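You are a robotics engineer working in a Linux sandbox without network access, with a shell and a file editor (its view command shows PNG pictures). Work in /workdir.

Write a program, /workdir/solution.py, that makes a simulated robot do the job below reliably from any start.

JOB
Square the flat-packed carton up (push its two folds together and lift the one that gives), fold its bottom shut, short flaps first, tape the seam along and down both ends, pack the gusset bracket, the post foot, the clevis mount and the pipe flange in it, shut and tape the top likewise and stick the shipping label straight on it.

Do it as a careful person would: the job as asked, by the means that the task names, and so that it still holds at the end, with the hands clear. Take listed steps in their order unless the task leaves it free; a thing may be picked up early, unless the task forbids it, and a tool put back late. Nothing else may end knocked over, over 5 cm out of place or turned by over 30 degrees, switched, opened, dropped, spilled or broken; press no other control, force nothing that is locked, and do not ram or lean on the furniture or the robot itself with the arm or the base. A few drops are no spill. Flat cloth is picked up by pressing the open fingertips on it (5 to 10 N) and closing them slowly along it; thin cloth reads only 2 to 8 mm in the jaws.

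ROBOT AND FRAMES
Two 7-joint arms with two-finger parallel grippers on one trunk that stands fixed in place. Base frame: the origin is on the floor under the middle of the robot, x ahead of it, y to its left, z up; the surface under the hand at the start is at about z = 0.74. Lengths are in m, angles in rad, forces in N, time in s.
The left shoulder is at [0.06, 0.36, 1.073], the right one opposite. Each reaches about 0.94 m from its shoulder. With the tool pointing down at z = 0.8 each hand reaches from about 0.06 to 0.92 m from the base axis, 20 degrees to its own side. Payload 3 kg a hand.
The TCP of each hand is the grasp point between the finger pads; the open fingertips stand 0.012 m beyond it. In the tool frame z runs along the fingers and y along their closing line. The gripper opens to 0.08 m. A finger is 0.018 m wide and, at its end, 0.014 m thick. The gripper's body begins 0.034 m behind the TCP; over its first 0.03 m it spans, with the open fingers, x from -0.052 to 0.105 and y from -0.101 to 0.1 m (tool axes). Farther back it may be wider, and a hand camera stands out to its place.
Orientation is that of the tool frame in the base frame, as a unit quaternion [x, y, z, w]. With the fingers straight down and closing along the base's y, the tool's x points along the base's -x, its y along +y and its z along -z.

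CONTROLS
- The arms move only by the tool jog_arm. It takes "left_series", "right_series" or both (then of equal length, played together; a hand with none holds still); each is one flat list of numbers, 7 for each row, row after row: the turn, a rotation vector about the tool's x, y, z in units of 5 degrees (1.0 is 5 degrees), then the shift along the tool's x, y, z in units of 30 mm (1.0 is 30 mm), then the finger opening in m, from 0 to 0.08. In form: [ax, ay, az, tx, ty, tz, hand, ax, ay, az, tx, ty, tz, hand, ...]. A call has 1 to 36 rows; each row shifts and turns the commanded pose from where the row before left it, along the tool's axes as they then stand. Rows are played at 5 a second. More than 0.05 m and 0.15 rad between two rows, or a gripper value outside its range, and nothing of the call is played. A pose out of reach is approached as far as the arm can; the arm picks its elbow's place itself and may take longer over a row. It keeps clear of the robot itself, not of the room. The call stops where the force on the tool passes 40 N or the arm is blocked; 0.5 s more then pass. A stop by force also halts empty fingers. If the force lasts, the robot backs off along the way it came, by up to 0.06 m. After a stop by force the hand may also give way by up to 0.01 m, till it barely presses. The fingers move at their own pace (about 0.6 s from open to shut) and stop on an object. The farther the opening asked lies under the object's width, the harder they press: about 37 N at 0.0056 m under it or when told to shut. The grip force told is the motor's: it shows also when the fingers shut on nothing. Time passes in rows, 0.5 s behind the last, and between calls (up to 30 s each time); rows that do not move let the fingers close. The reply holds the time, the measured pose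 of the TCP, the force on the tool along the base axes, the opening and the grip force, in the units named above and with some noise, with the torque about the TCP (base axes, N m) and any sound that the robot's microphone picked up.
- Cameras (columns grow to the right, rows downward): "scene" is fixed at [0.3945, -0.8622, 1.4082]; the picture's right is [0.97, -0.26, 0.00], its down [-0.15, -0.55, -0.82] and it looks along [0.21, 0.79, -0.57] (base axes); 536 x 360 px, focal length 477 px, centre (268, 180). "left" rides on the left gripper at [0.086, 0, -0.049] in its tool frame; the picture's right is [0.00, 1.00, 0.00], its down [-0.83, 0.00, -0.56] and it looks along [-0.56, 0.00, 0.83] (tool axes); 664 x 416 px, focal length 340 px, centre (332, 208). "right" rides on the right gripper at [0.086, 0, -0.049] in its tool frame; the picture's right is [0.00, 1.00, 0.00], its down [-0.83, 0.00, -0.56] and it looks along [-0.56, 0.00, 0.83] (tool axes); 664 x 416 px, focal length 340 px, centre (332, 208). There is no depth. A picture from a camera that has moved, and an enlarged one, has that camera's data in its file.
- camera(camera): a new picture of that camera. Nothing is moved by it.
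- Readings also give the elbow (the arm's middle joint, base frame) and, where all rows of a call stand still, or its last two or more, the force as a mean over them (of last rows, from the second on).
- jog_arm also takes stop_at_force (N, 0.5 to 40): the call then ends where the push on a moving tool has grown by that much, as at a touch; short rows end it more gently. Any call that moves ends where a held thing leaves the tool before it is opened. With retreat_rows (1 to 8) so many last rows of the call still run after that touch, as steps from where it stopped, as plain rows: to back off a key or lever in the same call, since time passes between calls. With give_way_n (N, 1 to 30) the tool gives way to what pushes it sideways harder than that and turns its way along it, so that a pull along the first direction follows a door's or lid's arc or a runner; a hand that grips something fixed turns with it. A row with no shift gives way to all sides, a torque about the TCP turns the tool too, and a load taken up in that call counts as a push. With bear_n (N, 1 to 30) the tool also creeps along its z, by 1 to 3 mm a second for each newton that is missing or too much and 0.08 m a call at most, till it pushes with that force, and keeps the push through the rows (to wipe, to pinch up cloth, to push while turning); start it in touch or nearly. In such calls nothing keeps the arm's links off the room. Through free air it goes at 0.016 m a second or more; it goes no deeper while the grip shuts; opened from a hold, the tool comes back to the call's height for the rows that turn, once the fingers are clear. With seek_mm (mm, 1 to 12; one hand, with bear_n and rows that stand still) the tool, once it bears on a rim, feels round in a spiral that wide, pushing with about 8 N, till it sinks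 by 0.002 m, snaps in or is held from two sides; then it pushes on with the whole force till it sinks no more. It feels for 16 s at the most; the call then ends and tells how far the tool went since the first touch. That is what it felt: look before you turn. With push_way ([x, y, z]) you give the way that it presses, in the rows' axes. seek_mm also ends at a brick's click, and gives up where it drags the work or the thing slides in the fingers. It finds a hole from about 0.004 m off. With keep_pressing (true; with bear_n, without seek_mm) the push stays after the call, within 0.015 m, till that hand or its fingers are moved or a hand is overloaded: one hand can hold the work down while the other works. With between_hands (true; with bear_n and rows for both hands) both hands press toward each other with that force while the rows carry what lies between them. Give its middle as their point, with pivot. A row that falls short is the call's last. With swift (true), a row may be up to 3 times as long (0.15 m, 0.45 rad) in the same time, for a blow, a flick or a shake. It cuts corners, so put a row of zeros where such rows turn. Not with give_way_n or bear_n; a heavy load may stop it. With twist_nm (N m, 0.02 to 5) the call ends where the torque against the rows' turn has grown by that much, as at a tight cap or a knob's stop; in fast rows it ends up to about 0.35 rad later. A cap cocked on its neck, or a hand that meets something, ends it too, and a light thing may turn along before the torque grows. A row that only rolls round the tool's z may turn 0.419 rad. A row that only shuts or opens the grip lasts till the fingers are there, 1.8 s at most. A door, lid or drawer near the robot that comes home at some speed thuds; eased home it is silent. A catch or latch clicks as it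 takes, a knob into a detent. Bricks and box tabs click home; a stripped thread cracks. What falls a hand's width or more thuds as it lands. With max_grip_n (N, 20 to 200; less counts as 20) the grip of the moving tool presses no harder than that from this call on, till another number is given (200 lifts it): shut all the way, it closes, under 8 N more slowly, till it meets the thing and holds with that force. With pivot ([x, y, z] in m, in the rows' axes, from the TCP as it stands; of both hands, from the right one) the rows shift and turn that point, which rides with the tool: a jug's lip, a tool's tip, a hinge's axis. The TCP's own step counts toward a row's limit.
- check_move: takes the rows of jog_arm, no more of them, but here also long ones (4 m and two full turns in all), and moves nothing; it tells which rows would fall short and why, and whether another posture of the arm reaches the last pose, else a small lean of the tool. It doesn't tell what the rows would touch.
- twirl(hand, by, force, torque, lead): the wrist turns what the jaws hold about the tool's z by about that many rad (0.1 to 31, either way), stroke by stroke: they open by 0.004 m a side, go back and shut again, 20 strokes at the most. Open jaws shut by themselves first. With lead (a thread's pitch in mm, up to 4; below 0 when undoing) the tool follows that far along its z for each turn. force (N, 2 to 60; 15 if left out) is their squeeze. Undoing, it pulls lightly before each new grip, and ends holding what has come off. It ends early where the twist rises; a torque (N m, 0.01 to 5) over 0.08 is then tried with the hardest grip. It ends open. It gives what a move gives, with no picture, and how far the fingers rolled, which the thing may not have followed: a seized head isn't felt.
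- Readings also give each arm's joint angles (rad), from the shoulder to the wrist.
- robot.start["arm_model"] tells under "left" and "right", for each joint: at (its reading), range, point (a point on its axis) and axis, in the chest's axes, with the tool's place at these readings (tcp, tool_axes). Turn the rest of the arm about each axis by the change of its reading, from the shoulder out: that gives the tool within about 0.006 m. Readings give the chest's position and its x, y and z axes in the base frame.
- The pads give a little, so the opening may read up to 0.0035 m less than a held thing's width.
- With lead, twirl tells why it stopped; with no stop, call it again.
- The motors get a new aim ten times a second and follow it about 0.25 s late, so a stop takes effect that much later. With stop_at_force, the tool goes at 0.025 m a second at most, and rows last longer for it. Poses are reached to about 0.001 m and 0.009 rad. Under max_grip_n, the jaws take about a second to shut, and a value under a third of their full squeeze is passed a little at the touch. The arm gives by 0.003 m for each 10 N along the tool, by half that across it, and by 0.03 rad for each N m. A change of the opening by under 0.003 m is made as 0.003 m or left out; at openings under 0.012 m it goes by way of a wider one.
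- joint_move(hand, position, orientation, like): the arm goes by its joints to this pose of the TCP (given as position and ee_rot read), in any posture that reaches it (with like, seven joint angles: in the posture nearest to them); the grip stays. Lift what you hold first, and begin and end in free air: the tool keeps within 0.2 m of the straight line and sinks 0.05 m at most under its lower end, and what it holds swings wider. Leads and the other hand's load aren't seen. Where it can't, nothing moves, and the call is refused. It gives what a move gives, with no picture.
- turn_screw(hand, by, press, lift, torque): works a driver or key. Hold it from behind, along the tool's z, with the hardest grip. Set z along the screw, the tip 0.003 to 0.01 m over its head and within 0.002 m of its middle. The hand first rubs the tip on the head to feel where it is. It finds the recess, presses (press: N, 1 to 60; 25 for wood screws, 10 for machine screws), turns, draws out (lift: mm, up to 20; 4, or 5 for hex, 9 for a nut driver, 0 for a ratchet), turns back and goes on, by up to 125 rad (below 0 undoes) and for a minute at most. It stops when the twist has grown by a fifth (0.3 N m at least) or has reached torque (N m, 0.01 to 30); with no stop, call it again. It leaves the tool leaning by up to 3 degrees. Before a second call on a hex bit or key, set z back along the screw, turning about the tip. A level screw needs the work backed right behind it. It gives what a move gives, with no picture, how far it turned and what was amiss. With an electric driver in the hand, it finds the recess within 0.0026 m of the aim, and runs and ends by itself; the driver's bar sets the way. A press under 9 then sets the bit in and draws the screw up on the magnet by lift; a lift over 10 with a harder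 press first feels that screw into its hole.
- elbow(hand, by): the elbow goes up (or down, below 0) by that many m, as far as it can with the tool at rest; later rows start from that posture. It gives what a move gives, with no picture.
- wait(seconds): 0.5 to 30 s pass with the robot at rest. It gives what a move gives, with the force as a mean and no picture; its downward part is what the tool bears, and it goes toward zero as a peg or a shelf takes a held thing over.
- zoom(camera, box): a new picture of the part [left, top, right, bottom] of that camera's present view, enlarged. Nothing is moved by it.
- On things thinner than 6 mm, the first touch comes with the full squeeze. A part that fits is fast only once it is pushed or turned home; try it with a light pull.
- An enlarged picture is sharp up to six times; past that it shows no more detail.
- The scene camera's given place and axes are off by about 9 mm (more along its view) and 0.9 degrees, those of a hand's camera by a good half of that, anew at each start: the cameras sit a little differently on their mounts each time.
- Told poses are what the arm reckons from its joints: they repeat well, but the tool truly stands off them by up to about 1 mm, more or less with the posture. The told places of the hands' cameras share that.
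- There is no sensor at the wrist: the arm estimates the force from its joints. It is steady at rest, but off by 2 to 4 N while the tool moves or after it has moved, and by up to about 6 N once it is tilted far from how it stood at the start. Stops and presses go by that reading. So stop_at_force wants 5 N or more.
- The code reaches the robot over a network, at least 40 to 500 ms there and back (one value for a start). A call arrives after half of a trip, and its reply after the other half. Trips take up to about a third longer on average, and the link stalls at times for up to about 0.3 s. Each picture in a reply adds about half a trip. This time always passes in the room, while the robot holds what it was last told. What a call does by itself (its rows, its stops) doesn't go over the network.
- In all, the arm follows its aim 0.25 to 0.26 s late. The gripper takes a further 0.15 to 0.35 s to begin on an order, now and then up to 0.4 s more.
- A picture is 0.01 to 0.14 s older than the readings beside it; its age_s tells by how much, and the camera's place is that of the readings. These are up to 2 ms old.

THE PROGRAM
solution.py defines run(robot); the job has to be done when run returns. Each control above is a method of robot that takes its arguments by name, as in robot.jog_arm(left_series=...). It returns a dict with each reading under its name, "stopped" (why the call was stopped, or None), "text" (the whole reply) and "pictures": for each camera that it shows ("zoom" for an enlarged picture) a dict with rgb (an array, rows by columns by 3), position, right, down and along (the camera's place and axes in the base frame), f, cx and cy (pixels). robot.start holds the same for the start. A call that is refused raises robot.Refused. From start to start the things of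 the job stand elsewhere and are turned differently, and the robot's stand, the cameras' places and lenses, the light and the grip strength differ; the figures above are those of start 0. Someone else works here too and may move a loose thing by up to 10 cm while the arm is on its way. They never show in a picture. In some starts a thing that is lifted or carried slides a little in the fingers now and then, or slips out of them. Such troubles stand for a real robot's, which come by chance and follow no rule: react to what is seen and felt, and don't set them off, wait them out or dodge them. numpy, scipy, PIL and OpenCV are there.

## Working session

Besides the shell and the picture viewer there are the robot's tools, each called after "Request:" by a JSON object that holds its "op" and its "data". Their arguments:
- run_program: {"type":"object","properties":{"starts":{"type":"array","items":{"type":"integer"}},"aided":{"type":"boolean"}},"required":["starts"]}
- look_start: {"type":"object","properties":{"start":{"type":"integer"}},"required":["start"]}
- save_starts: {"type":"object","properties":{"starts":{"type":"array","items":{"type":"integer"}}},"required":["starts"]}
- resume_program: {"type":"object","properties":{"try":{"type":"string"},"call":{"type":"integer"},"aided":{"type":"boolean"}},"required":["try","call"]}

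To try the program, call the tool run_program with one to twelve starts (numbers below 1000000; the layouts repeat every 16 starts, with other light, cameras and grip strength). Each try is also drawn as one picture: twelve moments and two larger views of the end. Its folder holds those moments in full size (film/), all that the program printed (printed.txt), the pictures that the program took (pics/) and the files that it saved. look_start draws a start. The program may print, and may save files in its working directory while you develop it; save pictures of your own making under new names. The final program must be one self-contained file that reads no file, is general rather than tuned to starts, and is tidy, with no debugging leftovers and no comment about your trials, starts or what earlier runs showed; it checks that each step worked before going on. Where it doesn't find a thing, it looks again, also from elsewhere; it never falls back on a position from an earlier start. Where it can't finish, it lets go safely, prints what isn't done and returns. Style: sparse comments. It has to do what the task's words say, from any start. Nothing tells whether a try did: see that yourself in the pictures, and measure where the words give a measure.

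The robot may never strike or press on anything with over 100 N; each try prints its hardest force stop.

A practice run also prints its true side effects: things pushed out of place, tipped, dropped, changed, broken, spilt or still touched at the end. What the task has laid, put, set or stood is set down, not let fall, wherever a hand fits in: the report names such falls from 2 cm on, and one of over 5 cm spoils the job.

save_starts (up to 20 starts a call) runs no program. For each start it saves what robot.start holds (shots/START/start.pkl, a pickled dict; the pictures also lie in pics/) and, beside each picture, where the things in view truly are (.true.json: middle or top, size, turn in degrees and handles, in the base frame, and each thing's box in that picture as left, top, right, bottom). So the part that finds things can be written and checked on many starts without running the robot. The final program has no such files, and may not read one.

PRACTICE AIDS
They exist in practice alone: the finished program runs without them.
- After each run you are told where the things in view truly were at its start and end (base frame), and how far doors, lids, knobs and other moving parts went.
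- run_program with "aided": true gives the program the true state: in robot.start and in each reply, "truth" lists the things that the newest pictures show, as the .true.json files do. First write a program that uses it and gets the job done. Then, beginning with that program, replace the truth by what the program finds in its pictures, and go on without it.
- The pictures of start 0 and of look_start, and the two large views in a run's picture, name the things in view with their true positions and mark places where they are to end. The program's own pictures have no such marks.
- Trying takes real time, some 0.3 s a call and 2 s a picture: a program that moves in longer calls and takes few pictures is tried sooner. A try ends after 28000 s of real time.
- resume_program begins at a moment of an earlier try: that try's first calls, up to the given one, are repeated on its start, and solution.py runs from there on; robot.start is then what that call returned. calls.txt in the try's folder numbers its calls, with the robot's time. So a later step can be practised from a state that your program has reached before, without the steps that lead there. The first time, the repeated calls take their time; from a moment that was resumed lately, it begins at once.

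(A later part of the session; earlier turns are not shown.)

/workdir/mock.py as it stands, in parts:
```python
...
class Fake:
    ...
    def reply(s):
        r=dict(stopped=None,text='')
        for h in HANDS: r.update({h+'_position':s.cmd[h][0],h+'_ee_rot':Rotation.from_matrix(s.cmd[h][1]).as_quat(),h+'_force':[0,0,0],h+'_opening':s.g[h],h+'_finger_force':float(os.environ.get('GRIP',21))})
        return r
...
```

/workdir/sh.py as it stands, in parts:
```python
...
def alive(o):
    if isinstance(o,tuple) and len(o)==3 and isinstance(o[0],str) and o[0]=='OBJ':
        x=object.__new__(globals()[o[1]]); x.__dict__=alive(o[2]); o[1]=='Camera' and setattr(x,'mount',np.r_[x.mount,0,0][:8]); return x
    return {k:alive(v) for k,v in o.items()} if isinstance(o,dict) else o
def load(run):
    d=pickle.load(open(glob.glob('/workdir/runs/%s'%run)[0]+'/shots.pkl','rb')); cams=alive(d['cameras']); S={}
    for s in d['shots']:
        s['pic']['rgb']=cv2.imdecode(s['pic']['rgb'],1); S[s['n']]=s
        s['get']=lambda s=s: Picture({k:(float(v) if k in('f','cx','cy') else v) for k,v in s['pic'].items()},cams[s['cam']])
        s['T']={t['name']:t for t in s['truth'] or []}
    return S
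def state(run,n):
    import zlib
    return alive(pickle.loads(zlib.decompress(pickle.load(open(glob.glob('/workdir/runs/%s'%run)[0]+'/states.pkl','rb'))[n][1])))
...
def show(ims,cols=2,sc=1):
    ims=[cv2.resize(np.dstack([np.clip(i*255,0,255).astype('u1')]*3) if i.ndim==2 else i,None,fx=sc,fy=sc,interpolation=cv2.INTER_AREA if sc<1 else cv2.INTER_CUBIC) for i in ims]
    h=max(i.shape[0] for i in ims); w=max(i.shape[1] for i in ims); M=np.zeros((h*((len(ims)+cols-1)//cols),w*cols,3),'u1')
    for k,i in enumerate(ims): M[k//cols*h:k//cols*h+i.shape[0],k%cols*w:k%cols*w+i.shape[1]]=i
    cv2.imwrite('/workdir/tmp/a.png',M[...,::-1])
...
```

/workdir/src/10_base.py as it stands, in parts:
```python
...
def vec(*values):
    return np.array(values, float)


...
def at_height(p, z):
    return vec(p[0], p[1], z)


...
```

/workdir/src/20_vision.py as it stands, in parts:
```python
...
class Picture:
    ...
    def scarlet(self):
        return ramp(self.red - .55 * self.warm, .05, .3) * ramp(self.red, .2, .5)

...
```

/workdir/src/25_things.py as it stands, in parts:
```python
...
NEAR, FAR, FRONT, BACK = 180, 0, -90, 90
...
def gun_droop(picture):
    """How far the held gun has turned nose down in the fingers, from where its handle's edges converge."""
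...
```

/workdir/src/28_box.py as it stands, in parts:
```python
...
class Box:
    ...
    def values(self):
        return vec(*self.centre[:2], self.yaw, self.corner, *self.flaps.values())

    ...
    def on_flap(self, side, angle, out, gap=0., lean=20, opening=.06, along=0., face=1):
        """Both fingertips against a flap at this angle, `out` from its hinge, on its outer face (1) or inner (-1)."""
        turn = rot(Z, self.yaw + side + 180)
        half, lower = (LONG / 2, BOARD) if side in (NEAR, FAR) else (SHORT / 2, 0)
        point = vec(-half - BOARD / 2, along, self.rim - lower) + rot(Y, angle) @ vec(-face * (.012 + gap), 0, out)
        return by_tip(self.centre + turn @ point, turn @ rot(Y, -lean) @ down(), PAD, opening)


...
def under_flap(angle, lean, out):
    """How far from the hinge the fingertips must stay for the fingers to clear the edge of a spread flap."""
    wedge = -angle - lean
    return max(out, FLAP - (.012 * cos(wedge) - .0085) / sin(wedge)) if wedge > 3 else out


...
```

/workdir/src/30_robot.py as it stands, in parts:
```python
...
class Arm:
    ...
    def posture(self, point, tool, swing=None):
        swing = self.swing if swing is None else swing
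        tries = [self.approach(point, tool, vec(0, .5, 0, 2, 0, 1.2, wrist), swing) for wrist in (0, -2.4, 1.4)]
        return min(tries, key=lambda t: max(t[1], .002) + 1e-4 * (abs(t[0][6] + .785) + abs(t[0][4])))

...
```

```bash
cd /workdir && sed -n '/^689 /,/^70[0-3] /p' runs/076_start47/calls.txt | cut -c1-200; cat > tmp/q.py <<'E'
exec(open('/workdir/sh.py').read())
S=load('076_start47'); k=[n for n in S if 689<n<712]; print(k)
for n in k[:3]:
    print(n,[(t['name'],t['centre'],t['yaw'],t['size']) for t in S[n]['T'].values() if 'label' in t['name'] or 'feeder' in t['name']], np.round(S[n]['aim']['left'][0],3))
print(state('076_start47',699)['label'] if isinstance(state('076_start47',699),dict) else state('076_start47',699).label)
j=state('076_start47',699); print({k:v for k,v in j.hands.reply.items() if k.startswith('left')})
show([S[n]['pic']['rgb'] for n in k[:4]],2,.7)
E
python3 tmp/q.py
```

```text
689 1310.3 s camera
690 1312.0 s jog_arm
691 1314.3 s joint_move
692 1315.3 s jog_arm
693 1315.4 s camera
694 1322.0 s joint_move
695 1324.0 s jog_arm
696 1325.8 s jog_arm
697 1326.8 s jog_arm
698 1328.5 s jog_arm
699 1329.5 s jog_arm
700 1331.0 s jog_arm
[693, 703, 707, 710]
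693 [('shipping label', [0.697, 0.101, 0.815], -81.0, [0.076, 0.114, 0.0]), ('label feeder', [0.722, 0.105, 0.777], -81.0, [0.12, 0.118, 0.075])] [0.633 0.1   0.99 ]
703 [('shipping label', [0.64, 0.132, 0.932], -135.0, [0.076, 0.114, 0.0]), ('label feeder', [0.723, 0.105, 0.777], -81.0, [0.12, 0.118, 0.075])] [0.634 0.101 0.99 ]
707 [('shipping label', [0.497, 0.175, 1.093], -93.0, [0.076, 0.114, 0.0])] [0.494 0.137 1.155]
[0.69815421 0.10077003 8.89286582]
{'left_position': [0.6562, 0.0947, 0.8418], 'left_ee_rot': [0.701, -0.599, 0.252, -0.294], 'left_force': [-4.7, 1.8, 7.7], 'left_moment': [0.06, -0.19, 0.34], 'left_opening': 0.0003, 'left_finger_force': 42.9, 'left_joint angles': [1.34, 0.925, -0.991, 2.126, -0.571, -0.195, -3.154], 'left_elbow': [0.1909, 0.104, 1.2271], "left joints allow a turn about the tool's z of": [1.222, -6.283]}
```

View /workdir/tmp/a.png

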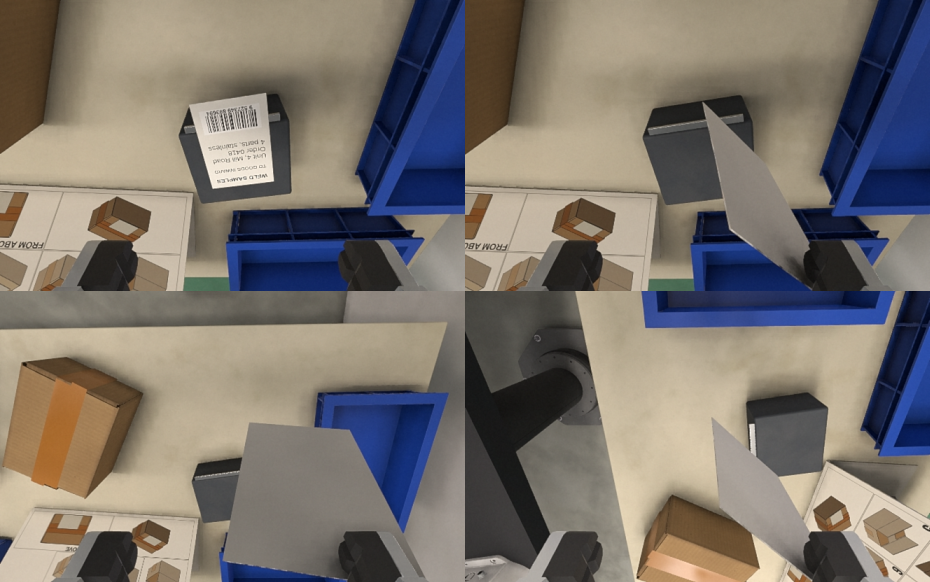

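```bash
cd /workdir && grep -E "  F " runs/076*/log.txt runs/068*/log.txt | awk '{print $4,$5}' | sort | uniq -c | sort -rn | head -20; grep -E "F take_label|F lay_label|F unfold" runs/076*/log.txt runs/068*/log.txt | cut -c6-120 | head -30; grep -E "take_label" -A3 runs/076*/log.txt | grep -E ">" | cut -c6-150 | head
```

```text
      2 unfold 1152
      2 unfold 1071
      1 quarter_turn 1426
      1 quarter_turn 1424
076_start41/log.txt:116 t178   F unfold 1152 [-12  14   4] [ 9 -8 -1]
076_start44/log.txt:83 t126   F unfold 1152 [-13  10   4] [10 -8  0]
068_start19/log.txt:138 t211   F unfold 1071 [-13  15   4] [10 -9 -1]
068_start20/log.txt:124 t213   F unfold 1071 [-12  11   7] [ 8 -7 -1]
076_start47/log.txt-699 t1330   > stopped in row 1 (left hand): passed its limit at 40 N 
```

```bash
cd /workdir && ls runs/076_start47 runs/076_start47/film | head -40; sed -n '/^7[0-9] /,/^9[0-9] /p' runs/076_start44/log.txt | cut -c1-200 | head -20;  sed -n '/^46[5-9] /,/^49[0-9] /p' runs/076_start44/log.txt | cut -c1-170 | head -50
```

```text
runs/076_start47:
calls.txt
film
film.png
log.txt
pics
printed.txt
shots.pkl
solution.py
states.pkl

runs/076_start47/film:
00_0s.png
01_45s.png
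02_97s.png
03_136s.png
04_224s.png
05_318s.png
06_505s.png
07_693s.png
08_857s.png
09_1004s.png
10_1239s.png
11_1379s.png
77 t113 look_at_lying [  0.403  -0.003 -45.031   1.905] [0.99] | C[ 0.477 -0.078  0.742] y-45 t0 lw:2 
77 t113 unfold
83 t126   F unfold 1152 [-13  10   4] [10 -8  0]
84 t128   > stopped in row 8 (left hand): passed its limit at 40 N 
84 t128 !! unfold stopped in row 8 (left hand): the force on the tool passed its limit at 40 N (the readings are from after the stop); the commanded pose is now the measured one
85 t130   > heard: thud
92 t140 look_at_lying [  0.418   0.015 -53.316   6.214] [0.99] | C[ 0.481 -0.07   0.742] y-53 t0 lw:6 
465 t866   T press_on_top [96  0 13] shift [-2  0 -2] F [ 3  0 -6] [-4  4 12] open 22.0
466 t867   > heard: rip
466 t867   T press_on_top [96  0 13] shift [-2  0 -4] F [ 4 -1  1] [-3  4 11] open 22.0
467 t870   > heard: rip, rip
470 t883   > heard: rip, rip, rip, rip
472 t888   > heard: rip
472 t888   T press_on_wall [-119    0   -7] shift [-2  0  0] F [-2  2 -7] [ 0  0 10] open 22.0
473 t890   T press_on_wall [-118    0   -8] shift [1 0 0] F [-6  0 -4] [ 1  0 10] open 22.0
474 t892   > heard: rip, rip
475 t894   > heard: snap
477 t899 put_gun_back
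480 t904   Q put_gun_back right [-1.44  1.62  1.76  1.96  2.86 -0.57 -1.21]
481 t905   > right hand out of reach: row 1 (row 1: joint 5, 6 at its end ; short by 0.008 m and 0.105 rad)
481 t905   Q lay_gun right [-1.44  1.62  1.76  1.96  2.86 -0.57 -1.21]
482 t906   > right hand out of reach: row 1 (row 1: joint 5, 6 at its end ; short by 0.008 m and 0.105 rad)
482 t906   Q lay_gun right [-1.44  1.62  1.76  1.97  2.85 -0.57 -1.21]
483 t907   > right hand out of reach: row 1 (row 1: joint 5, 6 at its end ; short by 0.007 m and 0.105 rad)
483 t907   Q lay_gun right [-1.44  1.62  1.76  1.97  2.85 -0.57 -1.21]
484 t907   > right hand out of reach: row 1 (row 1: joint 5, 6 at its end ; short by 0.007 m and 0.105 rad)
484 t907   Q lay_gun right [-1.44  1.61  1.76  1.97  2.85 -0.57 -1.21]
485 t908   > right hand out of reach: row 1 (row 1: joint 5, 6 at its end ; short by 0.008 m and 0.087 rad)
485 t908   Q lay_gun right [-1.44  1.62  1.76  1.97  2.84 -0.58 -1.22]
486 t909   > right hand out of reach: row 1 (row 1: joint 5, 6 at its end ; short by 0.008 m and 0.087 rad)
486 t909   Q lay_gun right [-1.44  1.61  1.76  1.97  2.84 -0.58 -1.22]
487 t910   > right hand out of reach: row 1 (row 1: joint 5, 6 at its end ; short by 0.008 m and 0.087 rad)
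487 t910   Q lay_gun right [-1.44  1.62  1.76  1.97  2.84 -0.58 -1.22]
487 t910 !! put_gun_back out of reach, approached as far as the arm can: row 1 (row 1: joint 5, 6 at its end (1 is at the shoulder); short by 0.008 m and 0.087 rad)
487 t910 !! shut_and_tape out of reach, approached as far as the arm can: row 1 (row 1: joint 5, 6 at its end (1 is at the shoulder); short by 0.008 m and 0.087 rad)
488 t911   > right hand out of reach: row 2 (row 2: joint 5, 6 at its end ; short by 0.031 m and 0.0 rad)
488 t911   Q side_views right [-1.45  1.62  1.77  1.98  2.83 -0.57 -1.22]
489 t912   > right hand out of reach: row 2 (row 2: joint 5, 6 at its end ; short by 0.028 m and 0.0 rad)
489 t912   Q side_view right [-1.46  1.62  1.77  1.98  2.83 -0.57 -1.22]
490 t912 !! look_at_box the right arm cannot get there (it found no way there; nothing moved)
```

```bash
cd /workdir && cat > tmp/q.py <<'E'
exec(open('/workdir/sh.py').read())
import zlib
for d in sorted(glob.glob('/workdir/runs/076*')):
    St=pickle.load(open(d+'/states.pkl','rb')); out={}
    for n,(name,b) in St.items():
        if name in('run_tape','put_gun_back'):
            j=alive(pickle.loads(zlib.decompress(b))); out.setdefault(j.box.turns,{})[name]=np.round(j.hands.reply['right_joint angles'],1),j.box.centre[:2].round(2),np.round(j.hands.reply['right_elbow'],2)
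    for t,o in out.items(): print(d[-3:],t,o['run_tape'][1],o['run_tape'][0],o['put_gun_back'][0],o['put_gun_back'][2]) if 'run_tape' in o else 0
print(j.hands.arms['right'].limits.T)
E
python3 tmp/q.py
```

```text
138 0 [ 0.61 -0.19] [-1.2  0.5  1.3  1.9  1.5  0.8  0.9] [-1.9  0.9  2.4  2.6  2.1  0.2  0.2] [ 0.05 -0.59  1.31]
138 2 [ 0.57 -0.18] [-1.2  0.6  1.3  2.1  1.6  0.8  0.7] [-1.8  1.   2.3  2.8  2.3  0.3 -0.2] [ 0.07 -0.6   1.29]
t32 0 [ 0.6  -0.18] [-1.2  0.7  1.4  2.   1.4  0.7  0.9] [-1.7  1.   2.3  2.6  2.4  0.2 -0.1] [ 0.09 -0.6   1.3 ]
t32 2 [ 0.57 -0.17] [-1.3  0.8  1.4  2.1  1.4  0.7  0.7] [-1.7  1.1  2.2  2.8  2.4  0.2 -0.3] [ 0.08 -0.63  1.25]
t34 0 [ 0.63 -0.16] [-1.   0.6  1.2  1.8  1.4  0.8  0.9] [-1.7  0.9  2.3  2.5  2.1  0.3  0.1] [ 0.1  -0.58  1.31]
t37 0 [ 0.59 -0.19] [-1.3  0.7  1.5  2.   1.3  0.7  0.9] [-1.7  1.2  2.3  2.6  2.   0.1  0.1] [ 0.08 -0.64  1.25]
t37 2 [ 0.57 -0.18] [-1.3  0.9  1.4  2.1  1.3  0.6  0.8] [-1.7  1.2  2.1  2.7  2.4  0.2 -0.4] [ 0.1  -0.64  1.23]
t39 0 [ 0.64 -0.15] [-0.9  0.5  1.1  1.9  1.6  0.8  0.9] [-1.1  0.3  1.1  1.9  1.6  0.9  1. ] [ 0.19 -0.44  1.36]
t40 0 [ 0.61 -0.19] [-1.1  0.4  1.1  1.9  1.6  0.9  0.9] [-2.   0.9  2.5  2.7  2.   0.3  0.3] [ 0.03 -0.57  1.32]
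t40 2 [ 0.58 -0.18] [-1.1  0.5  1.1  2.1  1.6  0.9  0.7] [-1.9  0.9  2.4  2.8  2.2  0.4 -0. ] [ 0.04 -0.57  1.32]
t41 0 [ 0.6  -0.17] [-1.1  0.5  1.2  2.   1.5  0.9  0.9] [-1.9  0.9  2.4  2.6  2.1  0.3  0.2] [ 0.05 -0.58  1.31]
t43 0 [ 0.6  -0.18] [-1.2  0.5  1.3  2.   1.5  0.8  0.9] [-1.8  1.   2.4  2.6  2.1  0.2  0.2] [ 0.05 -0.6   1.3 ]
t43 2 [ 0.57 -0.18] [-1.2  0.6  1.3  2.1  1.5  0.8  0.7] [-1.8  1.   2.3  2.8  2.3  0.3 -0.2] [ 0.06 -0.61  1.28]
t44 0 [ 0.62 -0.13] [-1.1  0.9  1.5  1.9  1.3  0.4  0.9] [-1.5  0.9  2.2  2.5  2.6  0.2 -0.4] [ 0.13 -0.58  1.31]
t44 2 [ 0.55 -0.14] [-1.3  1.   1.5  2.2  1.4  0.4  0.7] [-1.6  1.1  2.1  2.7  2.7  0.3 -0.7] [ 0.12 -0.62  1.26]
t45 0 [ 0.61 -0.18] [-1.2  0.6  1.4  2.   1.4  0.7  0.9] [-1.7  1.   2.3  2.6  2.3  0.2 -0.1] [ 0.08 -0.6   1.3 ]
t45 2 [ 0.57 -0.18] [-1.3  0.8  1.4  2.1  1.4  0.7  0.7] [-1.7  1.1  2.2  2.8  2.4  0.2 -0.4] [ 0.08 -0.63  1.26]
t46 0 [ 0.61 -0.18] [-1.3  0.8  1.5  2.   1.3  0.5  0.9] [-1.6  1.1  2.2  2.5  2.5  0.1 -0.4] [ 0.11 -0.62  1.27]
t46 2 [ 0.55 -0.17] [-1.3  1.   1.5  2.2  1.3  0.5  0.7] [-1.7  1.2  2.1  2.8  2.6  0.2 -0.7] [ 0.1  -0.64  1.24]
t47 0 [ 0.6  -0.18] [-1.3  0.8  1.5  2.   1.3  0.6  0.9] [-1.6  1.1  2.2  2.5  2.4  0.1 -0.3] [ 0.11 -0.62  1.27]
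t47 2 [ 0.58 -0.18] [-1.3  1.   1.5  2.1  1.3  0.5  0.8] [-1.6  1.2  2.1  2.7  2.6  0.2 -0.7] [ 0.12 -0.64  1.23]
[[-2.86234 -1.72788 -2.86234  0.10472 -2.86234 -0.57596 -3.64774]
 [ 2.86234  1.72788  2.86234  3.03687  2.86234  3.12414  2.07694]]
```

```bash
cd /workdir && cat mock.py; tail -12 runs/076_start34/log.txt | cut -c1-200; grep -n "cannot get" -B3 runs/076_start46/log.txt | cut -c1-170 | head
```

```text
"""offline reach/clearance check: mock.py [layouts]"""
import sys,glob,pickle,os
os.environ['OMP_NUM_THREADS']='1'
sys.path.insert(0,'/workdir'); from sv import survey
for f in sorted(glob.glob('/workdir/src/*.py')): exec(open(f).read().replace('if give > .6 * depth:','shift[:]=0\n                if 1:').replace('if hands.rips > rips','if 1').replace('if 4 < load < 15','if 1'))
cv2.setNumThreads(1); np.set_printoptions(suppress=True,linewidth=200)
FOOT=[.82,.86,1.01,.92,.88,.83,.97,.99,.97,.84,.89,.82,.82,.80,.77,.82]
START=pickle.load(open('/workdir/shots/0/start.pkl','rb'))
def scene(i):
    f='/workdir/tmp/scene%d.pkl'%i
    if not os.path.exists(f):
        S,t=survey(i); cams={'l':Camera(),'r':Camera()}; P={k:Picture(v,cams[k[-1]]) for k,v in S.items() if k[-1]!='s'}
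        A=[P[k] for k in P if k[:-2] in('over','c0','c1')]; c=find_flat_carton([P['over:l'],P['over:r']],0)
        c,q=fit(lying_carton,c,[.02,.02,5],A,Picture.card,(14,10,6,4,3,3),list(cams.values())); L=[P[k] for k in ('over:l','side:l') if k in P]
        pickle.dump(dict(lying=c,edge=find_edge(A),crates=find_crates(A+L)&(MAP[...,0]>find_edge(A)),gun=find_gun([P['over:r'],P['c0:r']]),label=find_label(L),parts={n:vec(*t[n]['centre'][:2],t[n]['yaw']*(PARTS[n].period>0)) for n in PARTS}),open(f,'wb'))
    return pickle.load(open(f,'rb'))
def segs(arm,q):
    x,R,P,A=arm.forward(q); fl=x-R[:,2]*.103
    return dict(upper=(P[1],P[3],.075),fore=(P[3],P[5],.075),wr=(P[5],P[6],.06),l7=(P[6],fl,.055),hand=(x-R[:,2]*.07-R[:,1]*.07,x-R[:,2]*.07+R[:,1]*.07,.032),cam=(x-R[:,2]*.06,x-R[:,2]*.06+R[:,0]*.09,.02))
TT=np.linspace(0,1,12)[:,None]
class Fake:
    Refused=ValueError
    def __init__(s,i):
        s.start=START; s.i=i; s.q={h:vec(*START[h+'_joint angles']) for h in HANDS}; s.g=dict(left=.08,right=.08); s.log={}; s.t=0; s.sw=dict(left=0,right=25); s.gun=None
    def bind(s,job): s.job=job; s.cmd={h:job.hands.pose(h) for h in HANDS}
    def note(s,what,v,lim):
        f=sys._getframe()
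        while f and not (f.f_code.co_name in vars(Job) and f.f_code.co_name not in('attempt','seek','handle')): f=f.f_back
        j=s.job; k=(f.f_code.co_name if f else 'end')+('%d'%j.box.turns if j.box else ''),what
        if v<lim: s.log[k]=min(v,s.log.get(k,(9,))[0]),f.f_lineno if f and v<s.log.get(k,(9,))[0] else s.log.get(k,(0,0))[1]
    def check(s,hs):
        j=s.job; S={h:segs(j.hands.arms[h],s.q[h]) for h in HANDS}; pts={h:{k:(a+(b-a)*TT,r) for k,(a,b,r) in S[h].items()} for h in HANDS}
        s.note('arms',min(np.linalg.norm(a[:,None]-b[None],axis=2).min()-r-u for k,(a,r) in pts['left'].items() for m,(b,u) in pts['right'].items() if not(k in('hand','cam') and m in('hand','cam'))),.04)
        s.note('hands',min(np.linalg.norm(a[:,None]-b[None],axis=2).min()-r-u for k,(a,r) in pts['left'].items() for m,(b,u) in pts['right'].items() if k in('hand','cam') and m in('hand','cam')),.005)
        for h in hs:
            p,R=s.cmd[h]; arm=j.hands.arms[h]; P=hand_points(s.g[h])@R.T+p
            P=np.vstack([P,(block((-.033,.033),(-.1,0,.1),[-.1])@R.T+p),(block([.105],(-.022,.022),[-.08])@R.T+p)]+[a+d*r for k,(a,r) in pts[h].items() if k in('fore','wr','l7') for d in(-Z,X,unit(X-Z))])
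            if h=='right' and s.gun is not None: P=np.vstack([P,s.gun@R.T+p])
            for name,H in s.H.items():
                if name=='gun' and s.near_gun and h=='right': continue
                d=P[:,2]-H[cell(P)]; d=d[H[cell(P)]>TABLE+.005]
                if len(d): s.note(h[0]+'-'+name,d.min(),.004)
            m=(abs(P[:,1]+.25)<.25)&(P[:,2]<1.02)
            if m.any(): s.note(h[0]+'-poster',((FOOT[s.i]+(P[m,2]-.74)*.75-P[m,0])*.8).min(),.015)
            s.note(h[0]+'-j%d'%(abs(s.q[h][:,None]-arm.limits).min(1).argmin()+1),abs(s.q[h][:,None]-arm.limits).min()/10,.008); s.note(h[0]+'-straight',(s.q[h][3]-.35)/10,.02)
            if h=='left': s.note('elbow',.42-S[h]['upper'][1][1],0)
    def reply(s):
        r=dict(stopped=None,text='')
        for h in HANDS: r.update({h+'_position':s.cmd[h][0],h+'_ee_rot':Rotation.from_matrix(s.cmd[h][1]).as_quat(),h+'_force':[0,0,0],h+'_opening':s.g[h],h+'_finger_force':float(os.environ.get('GRIP',21))})
        return r
    def solve(s,h):
        arm=s.job.hands.arms[h]; q=s.q[h]; s.q[h],e=arm.approach(*s.cmd[h],q,s.sw[h])
        if e>.001:
            for sw in (s.sw[h],s.sw[h]+25):
                if e>.001: s.q[h],e=min((s.q[h],e),arm.posture(*s.cmd[h],sw),key=lambda r:r[1])
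        s.note(h[0]+'-miss',-e,-.001)
    def jog_arm(s,**k):
        rows={h:np.reshape(k[h+'_series'],(-1,7)) for h in HANDS if h+'_series' in k}; n=len(next(iter(rows.values()))); s.t+=n*.2+.8
        for i in range(n):
            for h,r in rows.items():
                r=r[i]; assert np.linalg.norm(r[3:6])*.03<.05 and np.linalg.norm(r[:3])*5<8.59 and 0<=r[6]<=.08,r
                p,R=s.cmd[h]; s.cmd[h]=p+R@r[3:6]*.03,R@Rotation.from_rotvec(np.radians(r[:3]*5)).as_matrix(); s.g[h]=r[6]; s.solve(h)
            if i%2==0 or i==n-1: s.check(rows)
        return s.reply()
    def joint_move(s,hand,position,orientation,like):
        s.cmd[hand]=vec(*position),Rotation.from_quat(orientation).as_matrix(); s.q[hand]=vec(*like); s.sw[hand]=30 if sys._getframe(2).f_code.co_name=='take_label' else s.job.hands.arms[hand].swing; s.solve(hand); s.check([hand]); s.t+=4; return s.reply()
Hands.force=lambda *a:vec(0,0,0)
Hands.holds=lambda *a:True; Hands.picture=lambda *a:None
def gun_droop(p): return -6.
def refit(solids,place,*a): return place,1.*(solids is not LABEL)
class Mock(Job):
    def maps(s,without=None):
        none=s.crates&False; s.hands.robot.H=dict(crate=relief(s.crates,[]),feeder=relief(none,placed(FEEDER,*s.label)),gun=relief(none,placed(GUN,*s.gun)),parts=relief(none,[x for n,p in s.parts.items() if n!=without for x in placed(PARTS[n].solids,*p)]))
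    def survey(s):
        s.__dict__.update(scene(s.hands.robot.i)); s.maps(); s.hands.robot.near_gun=False; s.gun_rest=s.gun; s.lying=vec(*s.lying,2); s.hands.withdraw(); s.plan_places(); s.moved=[]
    def seek(s,what,find,views,pictures=()):
        s.hands.withdraw(views[0][0]); s.hands.view(*views[0]); return s.gun if 'gun' in what else s.label
    def handle(s,action,name): s.maps(name); a=s.parts[name].copy(); action(name); s.maps(); s.moved+=[(name[:4],a.round(2),s.parts[name].round(2))] if name in s.parts and apart(a,s.parts[name])>0 else []
    def look_at_lying(s,e): s.side_views(flat_middle(e)); s.lying=e
    def look_at_box(s,*e): s.side_views(at_height(e[0].centre,e[0].middle)); s.box=e[0]; s.hands.safe=1 if s.box.turns==2 else SAFE
    def follow_box(s,*p): pass
    def metal_inside(s): s.hands.view('left',s.box.at(0,0,.27),s.box.at(0,0),s.box.yaw-90); return .1*(4-len(s.parts))
    def stick_label(s): s.take_label(); s.lay_label(); s.look_at_box(s.box)
    def work_on_box(s,action,expected,fault,times=3): action(); s.look_at_box(*expected())
    def take_gun(s):
        r=s.hands.robot; r.near_gun=True; x=Job.take_gun(s); p,R=r.cmd['right']; r.gun=(np.vstack(placed(GUN,*s.gun))-p)@R; return x
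    def put_gun_back(s,*a): Job.put_gun_back(s,*a); s.hands.robot.gun=None; s.hands.robot.near_gun=False
    def attempt(s,action,*a,**k): return action(*a)
def one(i):
    r=Fake(i); j=Mock(r); r.bind(j)
    try:
        for n,f in j.steps(): f()
    except Trouble as t: r.log[('TROUBLE',str(t))]=0,0
    return '%d t%d work%s moved %s\n   '%(i,r.t,j.work[:2].round(2),' '.join('%s(%.2f %.2f)>(%.2f %.2f)'%(m[0],*m[1][:2],*m[2][:2]) for m in j.moved))+', '.join('%s %s %d'%(*k,v[0]*1000) for k,v in r.log.items() if not re.search(SKIP,'%s %s'%k))
SKIP=os.environ.get('SKIP','take_label. l-feeder|fold_long_flaps. arms|lay_label2 arms|straight|-j[0-9]')
if __name__=='__main__':
    from multiprocessing import Pool
    for x in Pool(2).imap(one,[int(a) for a in sys.argv[1:]] or range(16)): print(x,flush=True)
454 t834  inside 0.545
462 t842 look_at_box 2 [ 0.6277 -0.1523] [-29  93 -65 -72 -68 -69] [0.91] | C[ 0.593 -0.221  0.793] y151 t90 bt:-69 bw:93 ft:-68 lt:-72 lw:87 rB:90 rt:-66 rw:87 
462 t842 fold_short_flaps
465 t847 !! fold_short_flaps the right arm cannot get there (it found no way there; nothing moved)
472 t853 look_at_box 2 [ 0.6277 -0.1522] [-29  93 -65 -72 -68 -69] [0.91] | C[ 0.593 -0.221  0.793] y151 t90 bt:-69 bw:93 ft:-68 lt:-72 lw:87 rB:90 rt:-66 rw:87 
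472 t853 fold_short_flaps
475 t858 !! fold_short_flaps the right arm cannot get there (it found no way there; nothing moved)
482 t864 look_at_box 2 [ 0.6275 -0.1521] [-29  93 -65 -72 -68 -69] [0.91] | C[ 0.593 -0.221  0.793] y151 t90 bt:-69 bw:93 ft:-68 lt:-72 lw:87 rB:90 rt:-66 rw:87 
482 t864 fold_short_flaps
485 t868 !! fold_short_flaps the right arm cannot get there (it found no way there; nothing moved)
492 t875 look_at_box 2 [ 0.6275 -0.152 ] [-29  93 -65 -72 -68 -69] [0.91] | C[ 0.593 -0.221  0.793] y151 t90 bt:-69 bw:93 ft:-68 lt:-72 lw:87 rB:90 rt:-66 rw:87 
492 t875 STOPPED a short flap is not folded
98-477 t892 !! shut_and_tape what was held has left the fingers
99-485 t902 look_at_box 2 [ 0.5552 -0.173 ] [-31  94  91  90  38  35] [0.9] | C[ 0.519 -0.241  0.792] y150 t90 bB:90 bt:34 bw:93 ft:37 lt:88 lw:87 rt:88 rw:87 
100-485 t902 shut_and_tape
101:509 t951 !! shut_and_tape the right arm cannot get there (it found no way there; nothing moved)
```

```bash
cd /workdir && sed -n '/^500 /,/^512 /p' runs/076_start46/calls.txt | cut -c1-100 | tr '\n' ';'; sed -n '/^47[0-9] /,/^53[0-9] /p' runs/076_start46/log.txt | cut -c1-170 | head -12; cat > tmp/q.py <<'E'
exec(open('/workdir/sh.py').read())
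S=load('076_start46')
for n in S:
    if 484<n<530: t=S[n]['T'].get('red tape gun'); print(n,S[n]['where'][:3],t and (t['centre'],t['yaw'],t['tilt']),np.round(S[n]['aim']['right'][0],2),np.round(S[n]['aim']['left'][0],2))
j=state('076_start34',462); box=j.box; arm=j.hands.arms['right']
for lean in (14,8,0):
  for ang in (-79,-74):
    for z in (None,.98):
        p=box.on_flap(FAR,ang,under_flap(ang,lean,.065)+.025,lean=lean); pt=p[0] if z is None else at_height(p[0],z)
        q,m=arm.posture(pt,p[1]); print(lean,ang,pt.round(3),q.round(2),round(m,4))
E
python3 tmp/q.py
```

```text
500 935.6 s camera;501 941.8 s joint_move;502 942.7 s jog_arm;503 944.1 s jog_arm;504 945.4 s jog_arm;505 946.8 s jog_arm;506 948.4 s jog_arm;507 949.7 s jog_arm;508 951.3 s jog_arm;509 954.8 s joint_move;510 955.8 s jog_arm;511 956.0 s camera;512 957.4 s joint_move;473 t884 raise_gun
475 t888   > stopped in row 7 (right hand): the held thing left the tool
475 t888 !! raise_gun what was held has left the fingers
475 t888 put_gun_back
477 t892 !! shut_and_tape what was held has left the fingers
485 t902 look_at_box 2 [ 0.5552 -0.173 ] [-31  94  91  90  38  35] [0.9] | C[ 0.519 -0.241  0.792] y150 t90 bB:90 bt:34 bw:93 ft:37 lt:88 lw:87 rt:88 rw:87 
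485 t902 shut_and_tape
509 t951 !! shut_and_tape the right arm cannot get there (it found no way there; nothing moved)
516 t958 look_at_box 2 [ 0.5556 -0.1734] [-31  94  91  90  38  35] [0.96] | C[ 0.519 -0.241  0.792] y150 t90 bB:90 bt:34 bw:93 ft:37 lt:88 lw:87 rt:88 rw:87 
516 t958 shut_and_tape
534 t1004 follow_box 2 [ 0.5556 -0.1737] [-30  94  90  90  90  90] [0.84] | C[ 0.519 -0.242  0.792] y150 t90 bB:90 bt:90 bw:93 fB:90 ft:90 lB:90 lt:90 lw:87 rt:90 rw:87 
485 ['side_views', 'look_at_box', 'attempt'] ([0.538, -0.36, 0.769], -24.0, 0) [ 0.61 -0.48  1.14] [0.49 0.04 1.13]
488 ['seek', 'look_for_gun', 'restore_gun'] ([0.538, -0.36, 0.769], -24.0, 0) [ 0.5  -0.52  1.03] [0.49 0.04 1.13]
500 ['seek', 'look_for_gun', 'restore_gun'] ([0.539, -0.493, 0.769], -7.0, 0) [ 0.5  -0.52  1.03] [0.49 0.2  1.13]
512 ['side_view', 'side_views', 'look_at_box'] ([0.563, -0.522, 0.769], 4.0, 0) [ 0.61 -0.48  1.14] [0.49 0.2  1.13]
515 ['side_view', 'side_views', 'look_at_box'] ([0.563, -0.522, 0.769], 4.0, 0) [ 0.61 -0.48  1.14] [0.48 0.04 1.13]
516 ['side_views', 'look_at_box', 'attempt'] ([0.563, -0.522, 0.769], 4.0, 0) [ 0.61 -0.48  1.14] [0.48 0.04 1.13]
519 ['seek', 'look_for_gun', 'restore_gun'] ([0.563, -0.522, 0.769], 4.0, 0) [ 0.5  -0.52  1.03] [0.48 0.04 1.13]
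14 -79 [ 0.813 -0.255  0.851] [-0.09  1.23  0.47  0.71 -0.3   1.46 -2.44] 0.0003
14 -79 [ 0.813 -0.255  0.98 ] [ 0.02  1.15  0.29  0.47 -0.11  1.72 -2.48] 0.0045
14 -74 [ 0.811 -0.254  0.86 ] [-0.09  1.2   0.48  0.74 -0.3   1.46 -2.43] 0.0002
14 -74 [ 0.811 -0.254  0.98 ] [ 0.01  1.16  0.33  0.47 -0.15  1.73 -2.47] 0.0033
8 -79 [ 0.813 -0.256  0.851] [-0.15  1.11  0.5   0.97 -0.38  1.26 -2.37] 0.0
8 -79 [ 0.813 -0.256  0.98 ] [-0.13  1.    0.54  0.83 -0.35  1.5  -2.38] 0.0001
8 -74 [ 0.812 -0.255  0.86 ] [-0.15  1.09  0.51  0.99 -0.38  1.27 -2.37] 0.0
8 -74 [ 0.812 -0.255  0.98 ] [-0.14  0.98  0.54  0.86 -0.35  1.49 -2.38] 0.0001
0 -79 [ 0.814 -0.256  0.852] [-0.19  1.02  0.52  1.17 -0.51  1.08 -2.28] 0.0001
0 -79 [ 0.814 -0.256  0.98 ] [-0.21  0.88  0.58  1.09 -0.46  1.29 -2.31] 0.0001
0 -74 [ 0.812 -0.255  0.861] [-0.2   1.    0.53  1.18 -0.5   1.08 -2.27] 0.0001
0 -74 [ 0.812 -0.255  0.98 ] [-0.21  0.87  0.59  1.11 -0.46  1.28 -2.3 ] 0.0001
```

```bash
cd /workdir && cat > tmp/q.py <<'E'
exec(open('/workdir/sh.py').read())
ims=[]
for run,ns in (('076_start43',(220,340)),('076_start39',None)):
    S=load(run); k=[n for n in S if 'raise_gun' in S[n]['where'] or 'lay_gun' in S[n]['where']]; print(run,k)
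    ims+=[S[n]['pic']['rgb'] for n in k[:4]]
show(ims[:6],3,.6)
E
python3 tmp/q.py
```

```text
076_start43 [222, 251, 340, 364, 421, 450, 490, 518, 575, 602, 834, 863]
076_start39 [235, 252]
```

View /workdir/tmp/a.png

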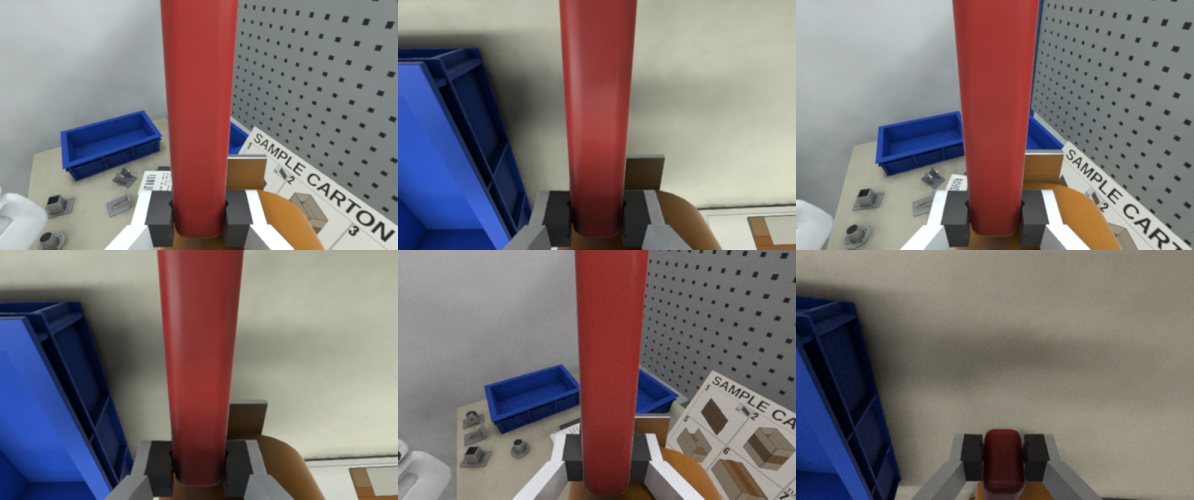

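```bash
cd /workdir && cat > tmp/q.py <<'E'
exec(open('/workdir/sh.py').read())
for d in sorted(glob.glob('/workdir/runs/076*')+glob.glob('/workdir/runs/068*')):
    S=load(d.split('/')[-1]); o=[]
    for n,s in S.items():
        if s['where'][0] in('raise_gun','lay_gun'):
            p,R,_=s['aim']['right']; t=s['T'].get('red tape gun'); P=s['get'](); dr=gun_droop(P); red=P.scarlet()[:,310:355].mean(1)>.2
            low=np.flatnonzero(red).max() if red.any() else -1
            o.append('%s%s d%s r%d'%(s['where'][0][0],t and (R.T@(vec(*t['centre'])-p)*1000).round().astype(int)[[0,2]],dr and round(dr),low))
    print(d[-11:],' '.join(o))
E
python3 tmp/q.py; grep -h "left the tool" -A1 runs/076*/log.txt runs/068*/log.txt | grep '!!' | awk '{print $4}' | sort | uniq -c
```

```text
068_start17 r[-35  -1] d-9 r415 l[-38  -1] d-9 r415 r[-36  -3] d-9 r415 l[-37  -1] d-9 r415
068_start18 r[-35  -3] d-11 r415 l[-37  -3] d-11 r415
068_start19 r[-33  -2] d-11 r415 l[-34  -2] d-11 r415 r[-34  -2] d-10 r415 l[-33   0] d-11 r415
068_start20 r[-35  -2] d-11 r415 l[-37   0] d-9 r415 r[-35  -2] d-10 r415 l[-37  -1] d-9 r415
068_start22 r[-35  -2] d-9 r415 l[-38  -1] d-9 r415 r[-35  -2] d-8 r415 l[-34  -1] d-9 r415
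068_start24 
068_start25 r[-34  -2] d-7 r415 l[-33   3] d-6 r415 r[-33   0] d-6 r415 l[-34   2] d-6 r415 r[-35  -2] d-8 r415 l[-34  -2] d-8 r415 r[-35  -3] d-9 r415 l[-35  -1] d-9 r415 r[-34  -2] d-10 r415 l[-36  -3] d-9 r415
068_start27 r[-41   9] d-13 r411 l[-38  17] d-2 r375 r[-40  22] d-5 r379 l[-43  23] d-3 r378
068_start28 r[-33  -2] d-10 r415 l[-34  -2] d-11 r415 r[-34  -2] d-11 r415 l[-34  -2] d-10 r415
068_start29 
76_start138 r[-34   0] d-7 r415 l[-35   0] d-7 r415 r[-34  -2] d-10 r415 l[-34  -1] d-11 r415
076_start32 r[-35  -2] d-11 r415 l[-35  -1] d-11 r415 r[-35  -2] d-11 r415
076_start34 r[-34  -3] d-10 r415 l[-35  -1] d-12 r415
076_start37 r[-35  -2] d-10 r415 l[-35  -1] d-11 r415 r[-35  -2] d-10 r415 l[-34  -2] d-11 r415 r[-34  -3] d-10 r415 l[-34  -2] d-11 r415
076_start39 r[-33  -2] d-11 r406 l[-150   47] dNone r415
076_start40 r[-33   1] d-7 r415 l[-36   0] d-7 r415 r[-34  -2] d-10 r415 l[-34  -2] d-10 r415
076_start41 r[-34  -3] d-9 r409 l[-33  -1] d-11 r410
076_start43 r[-36   9] d-11 r395 l[-37  10] d-11 r396 r[-35  12] d-5 r392 l[-34  13] d-7 r394 r[-35  10] d-11 r392 l[-38  11] d-11 r394 r[-35  10] d-11 r391 l[-36  11] d-11 r392 r[-35  10] d-11 r392 l[-41  11] d-9 r401 r[-35   8] d-10 r393 l[-33   9] d-11 r394
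076_start44 r[-32  -2] d-10 r415 l[-34  -2] d-11 r415 r[-34  -2] d-10 r415
076_start45 r[-35  -1] d-10 r415 l[-37   0] d-10 r415 r[-35  -3] d-10 r415 l[-34  -2] d-11 r415
076_start46 r[-35  -2] d-10 r415 l[-34  -2] d-11 r415 r[-35  -2] d-10 r415 l[-36  -2] d-10 r415
076_start47 r[-33  -2] d-11 r415 l[-34  -2] d-10 r415 r[-34  -3] d-11 r415 l[-34  -1] d-10 r415 r[-34  -1] d-11 r415 l[-35  -1] d-10 r415 r[-34  -2] d-11 r415 l[-35  -3] d-10 r415
      8 pack_part
      3 park
      2 put_gun_back
      8 raise_gun
```

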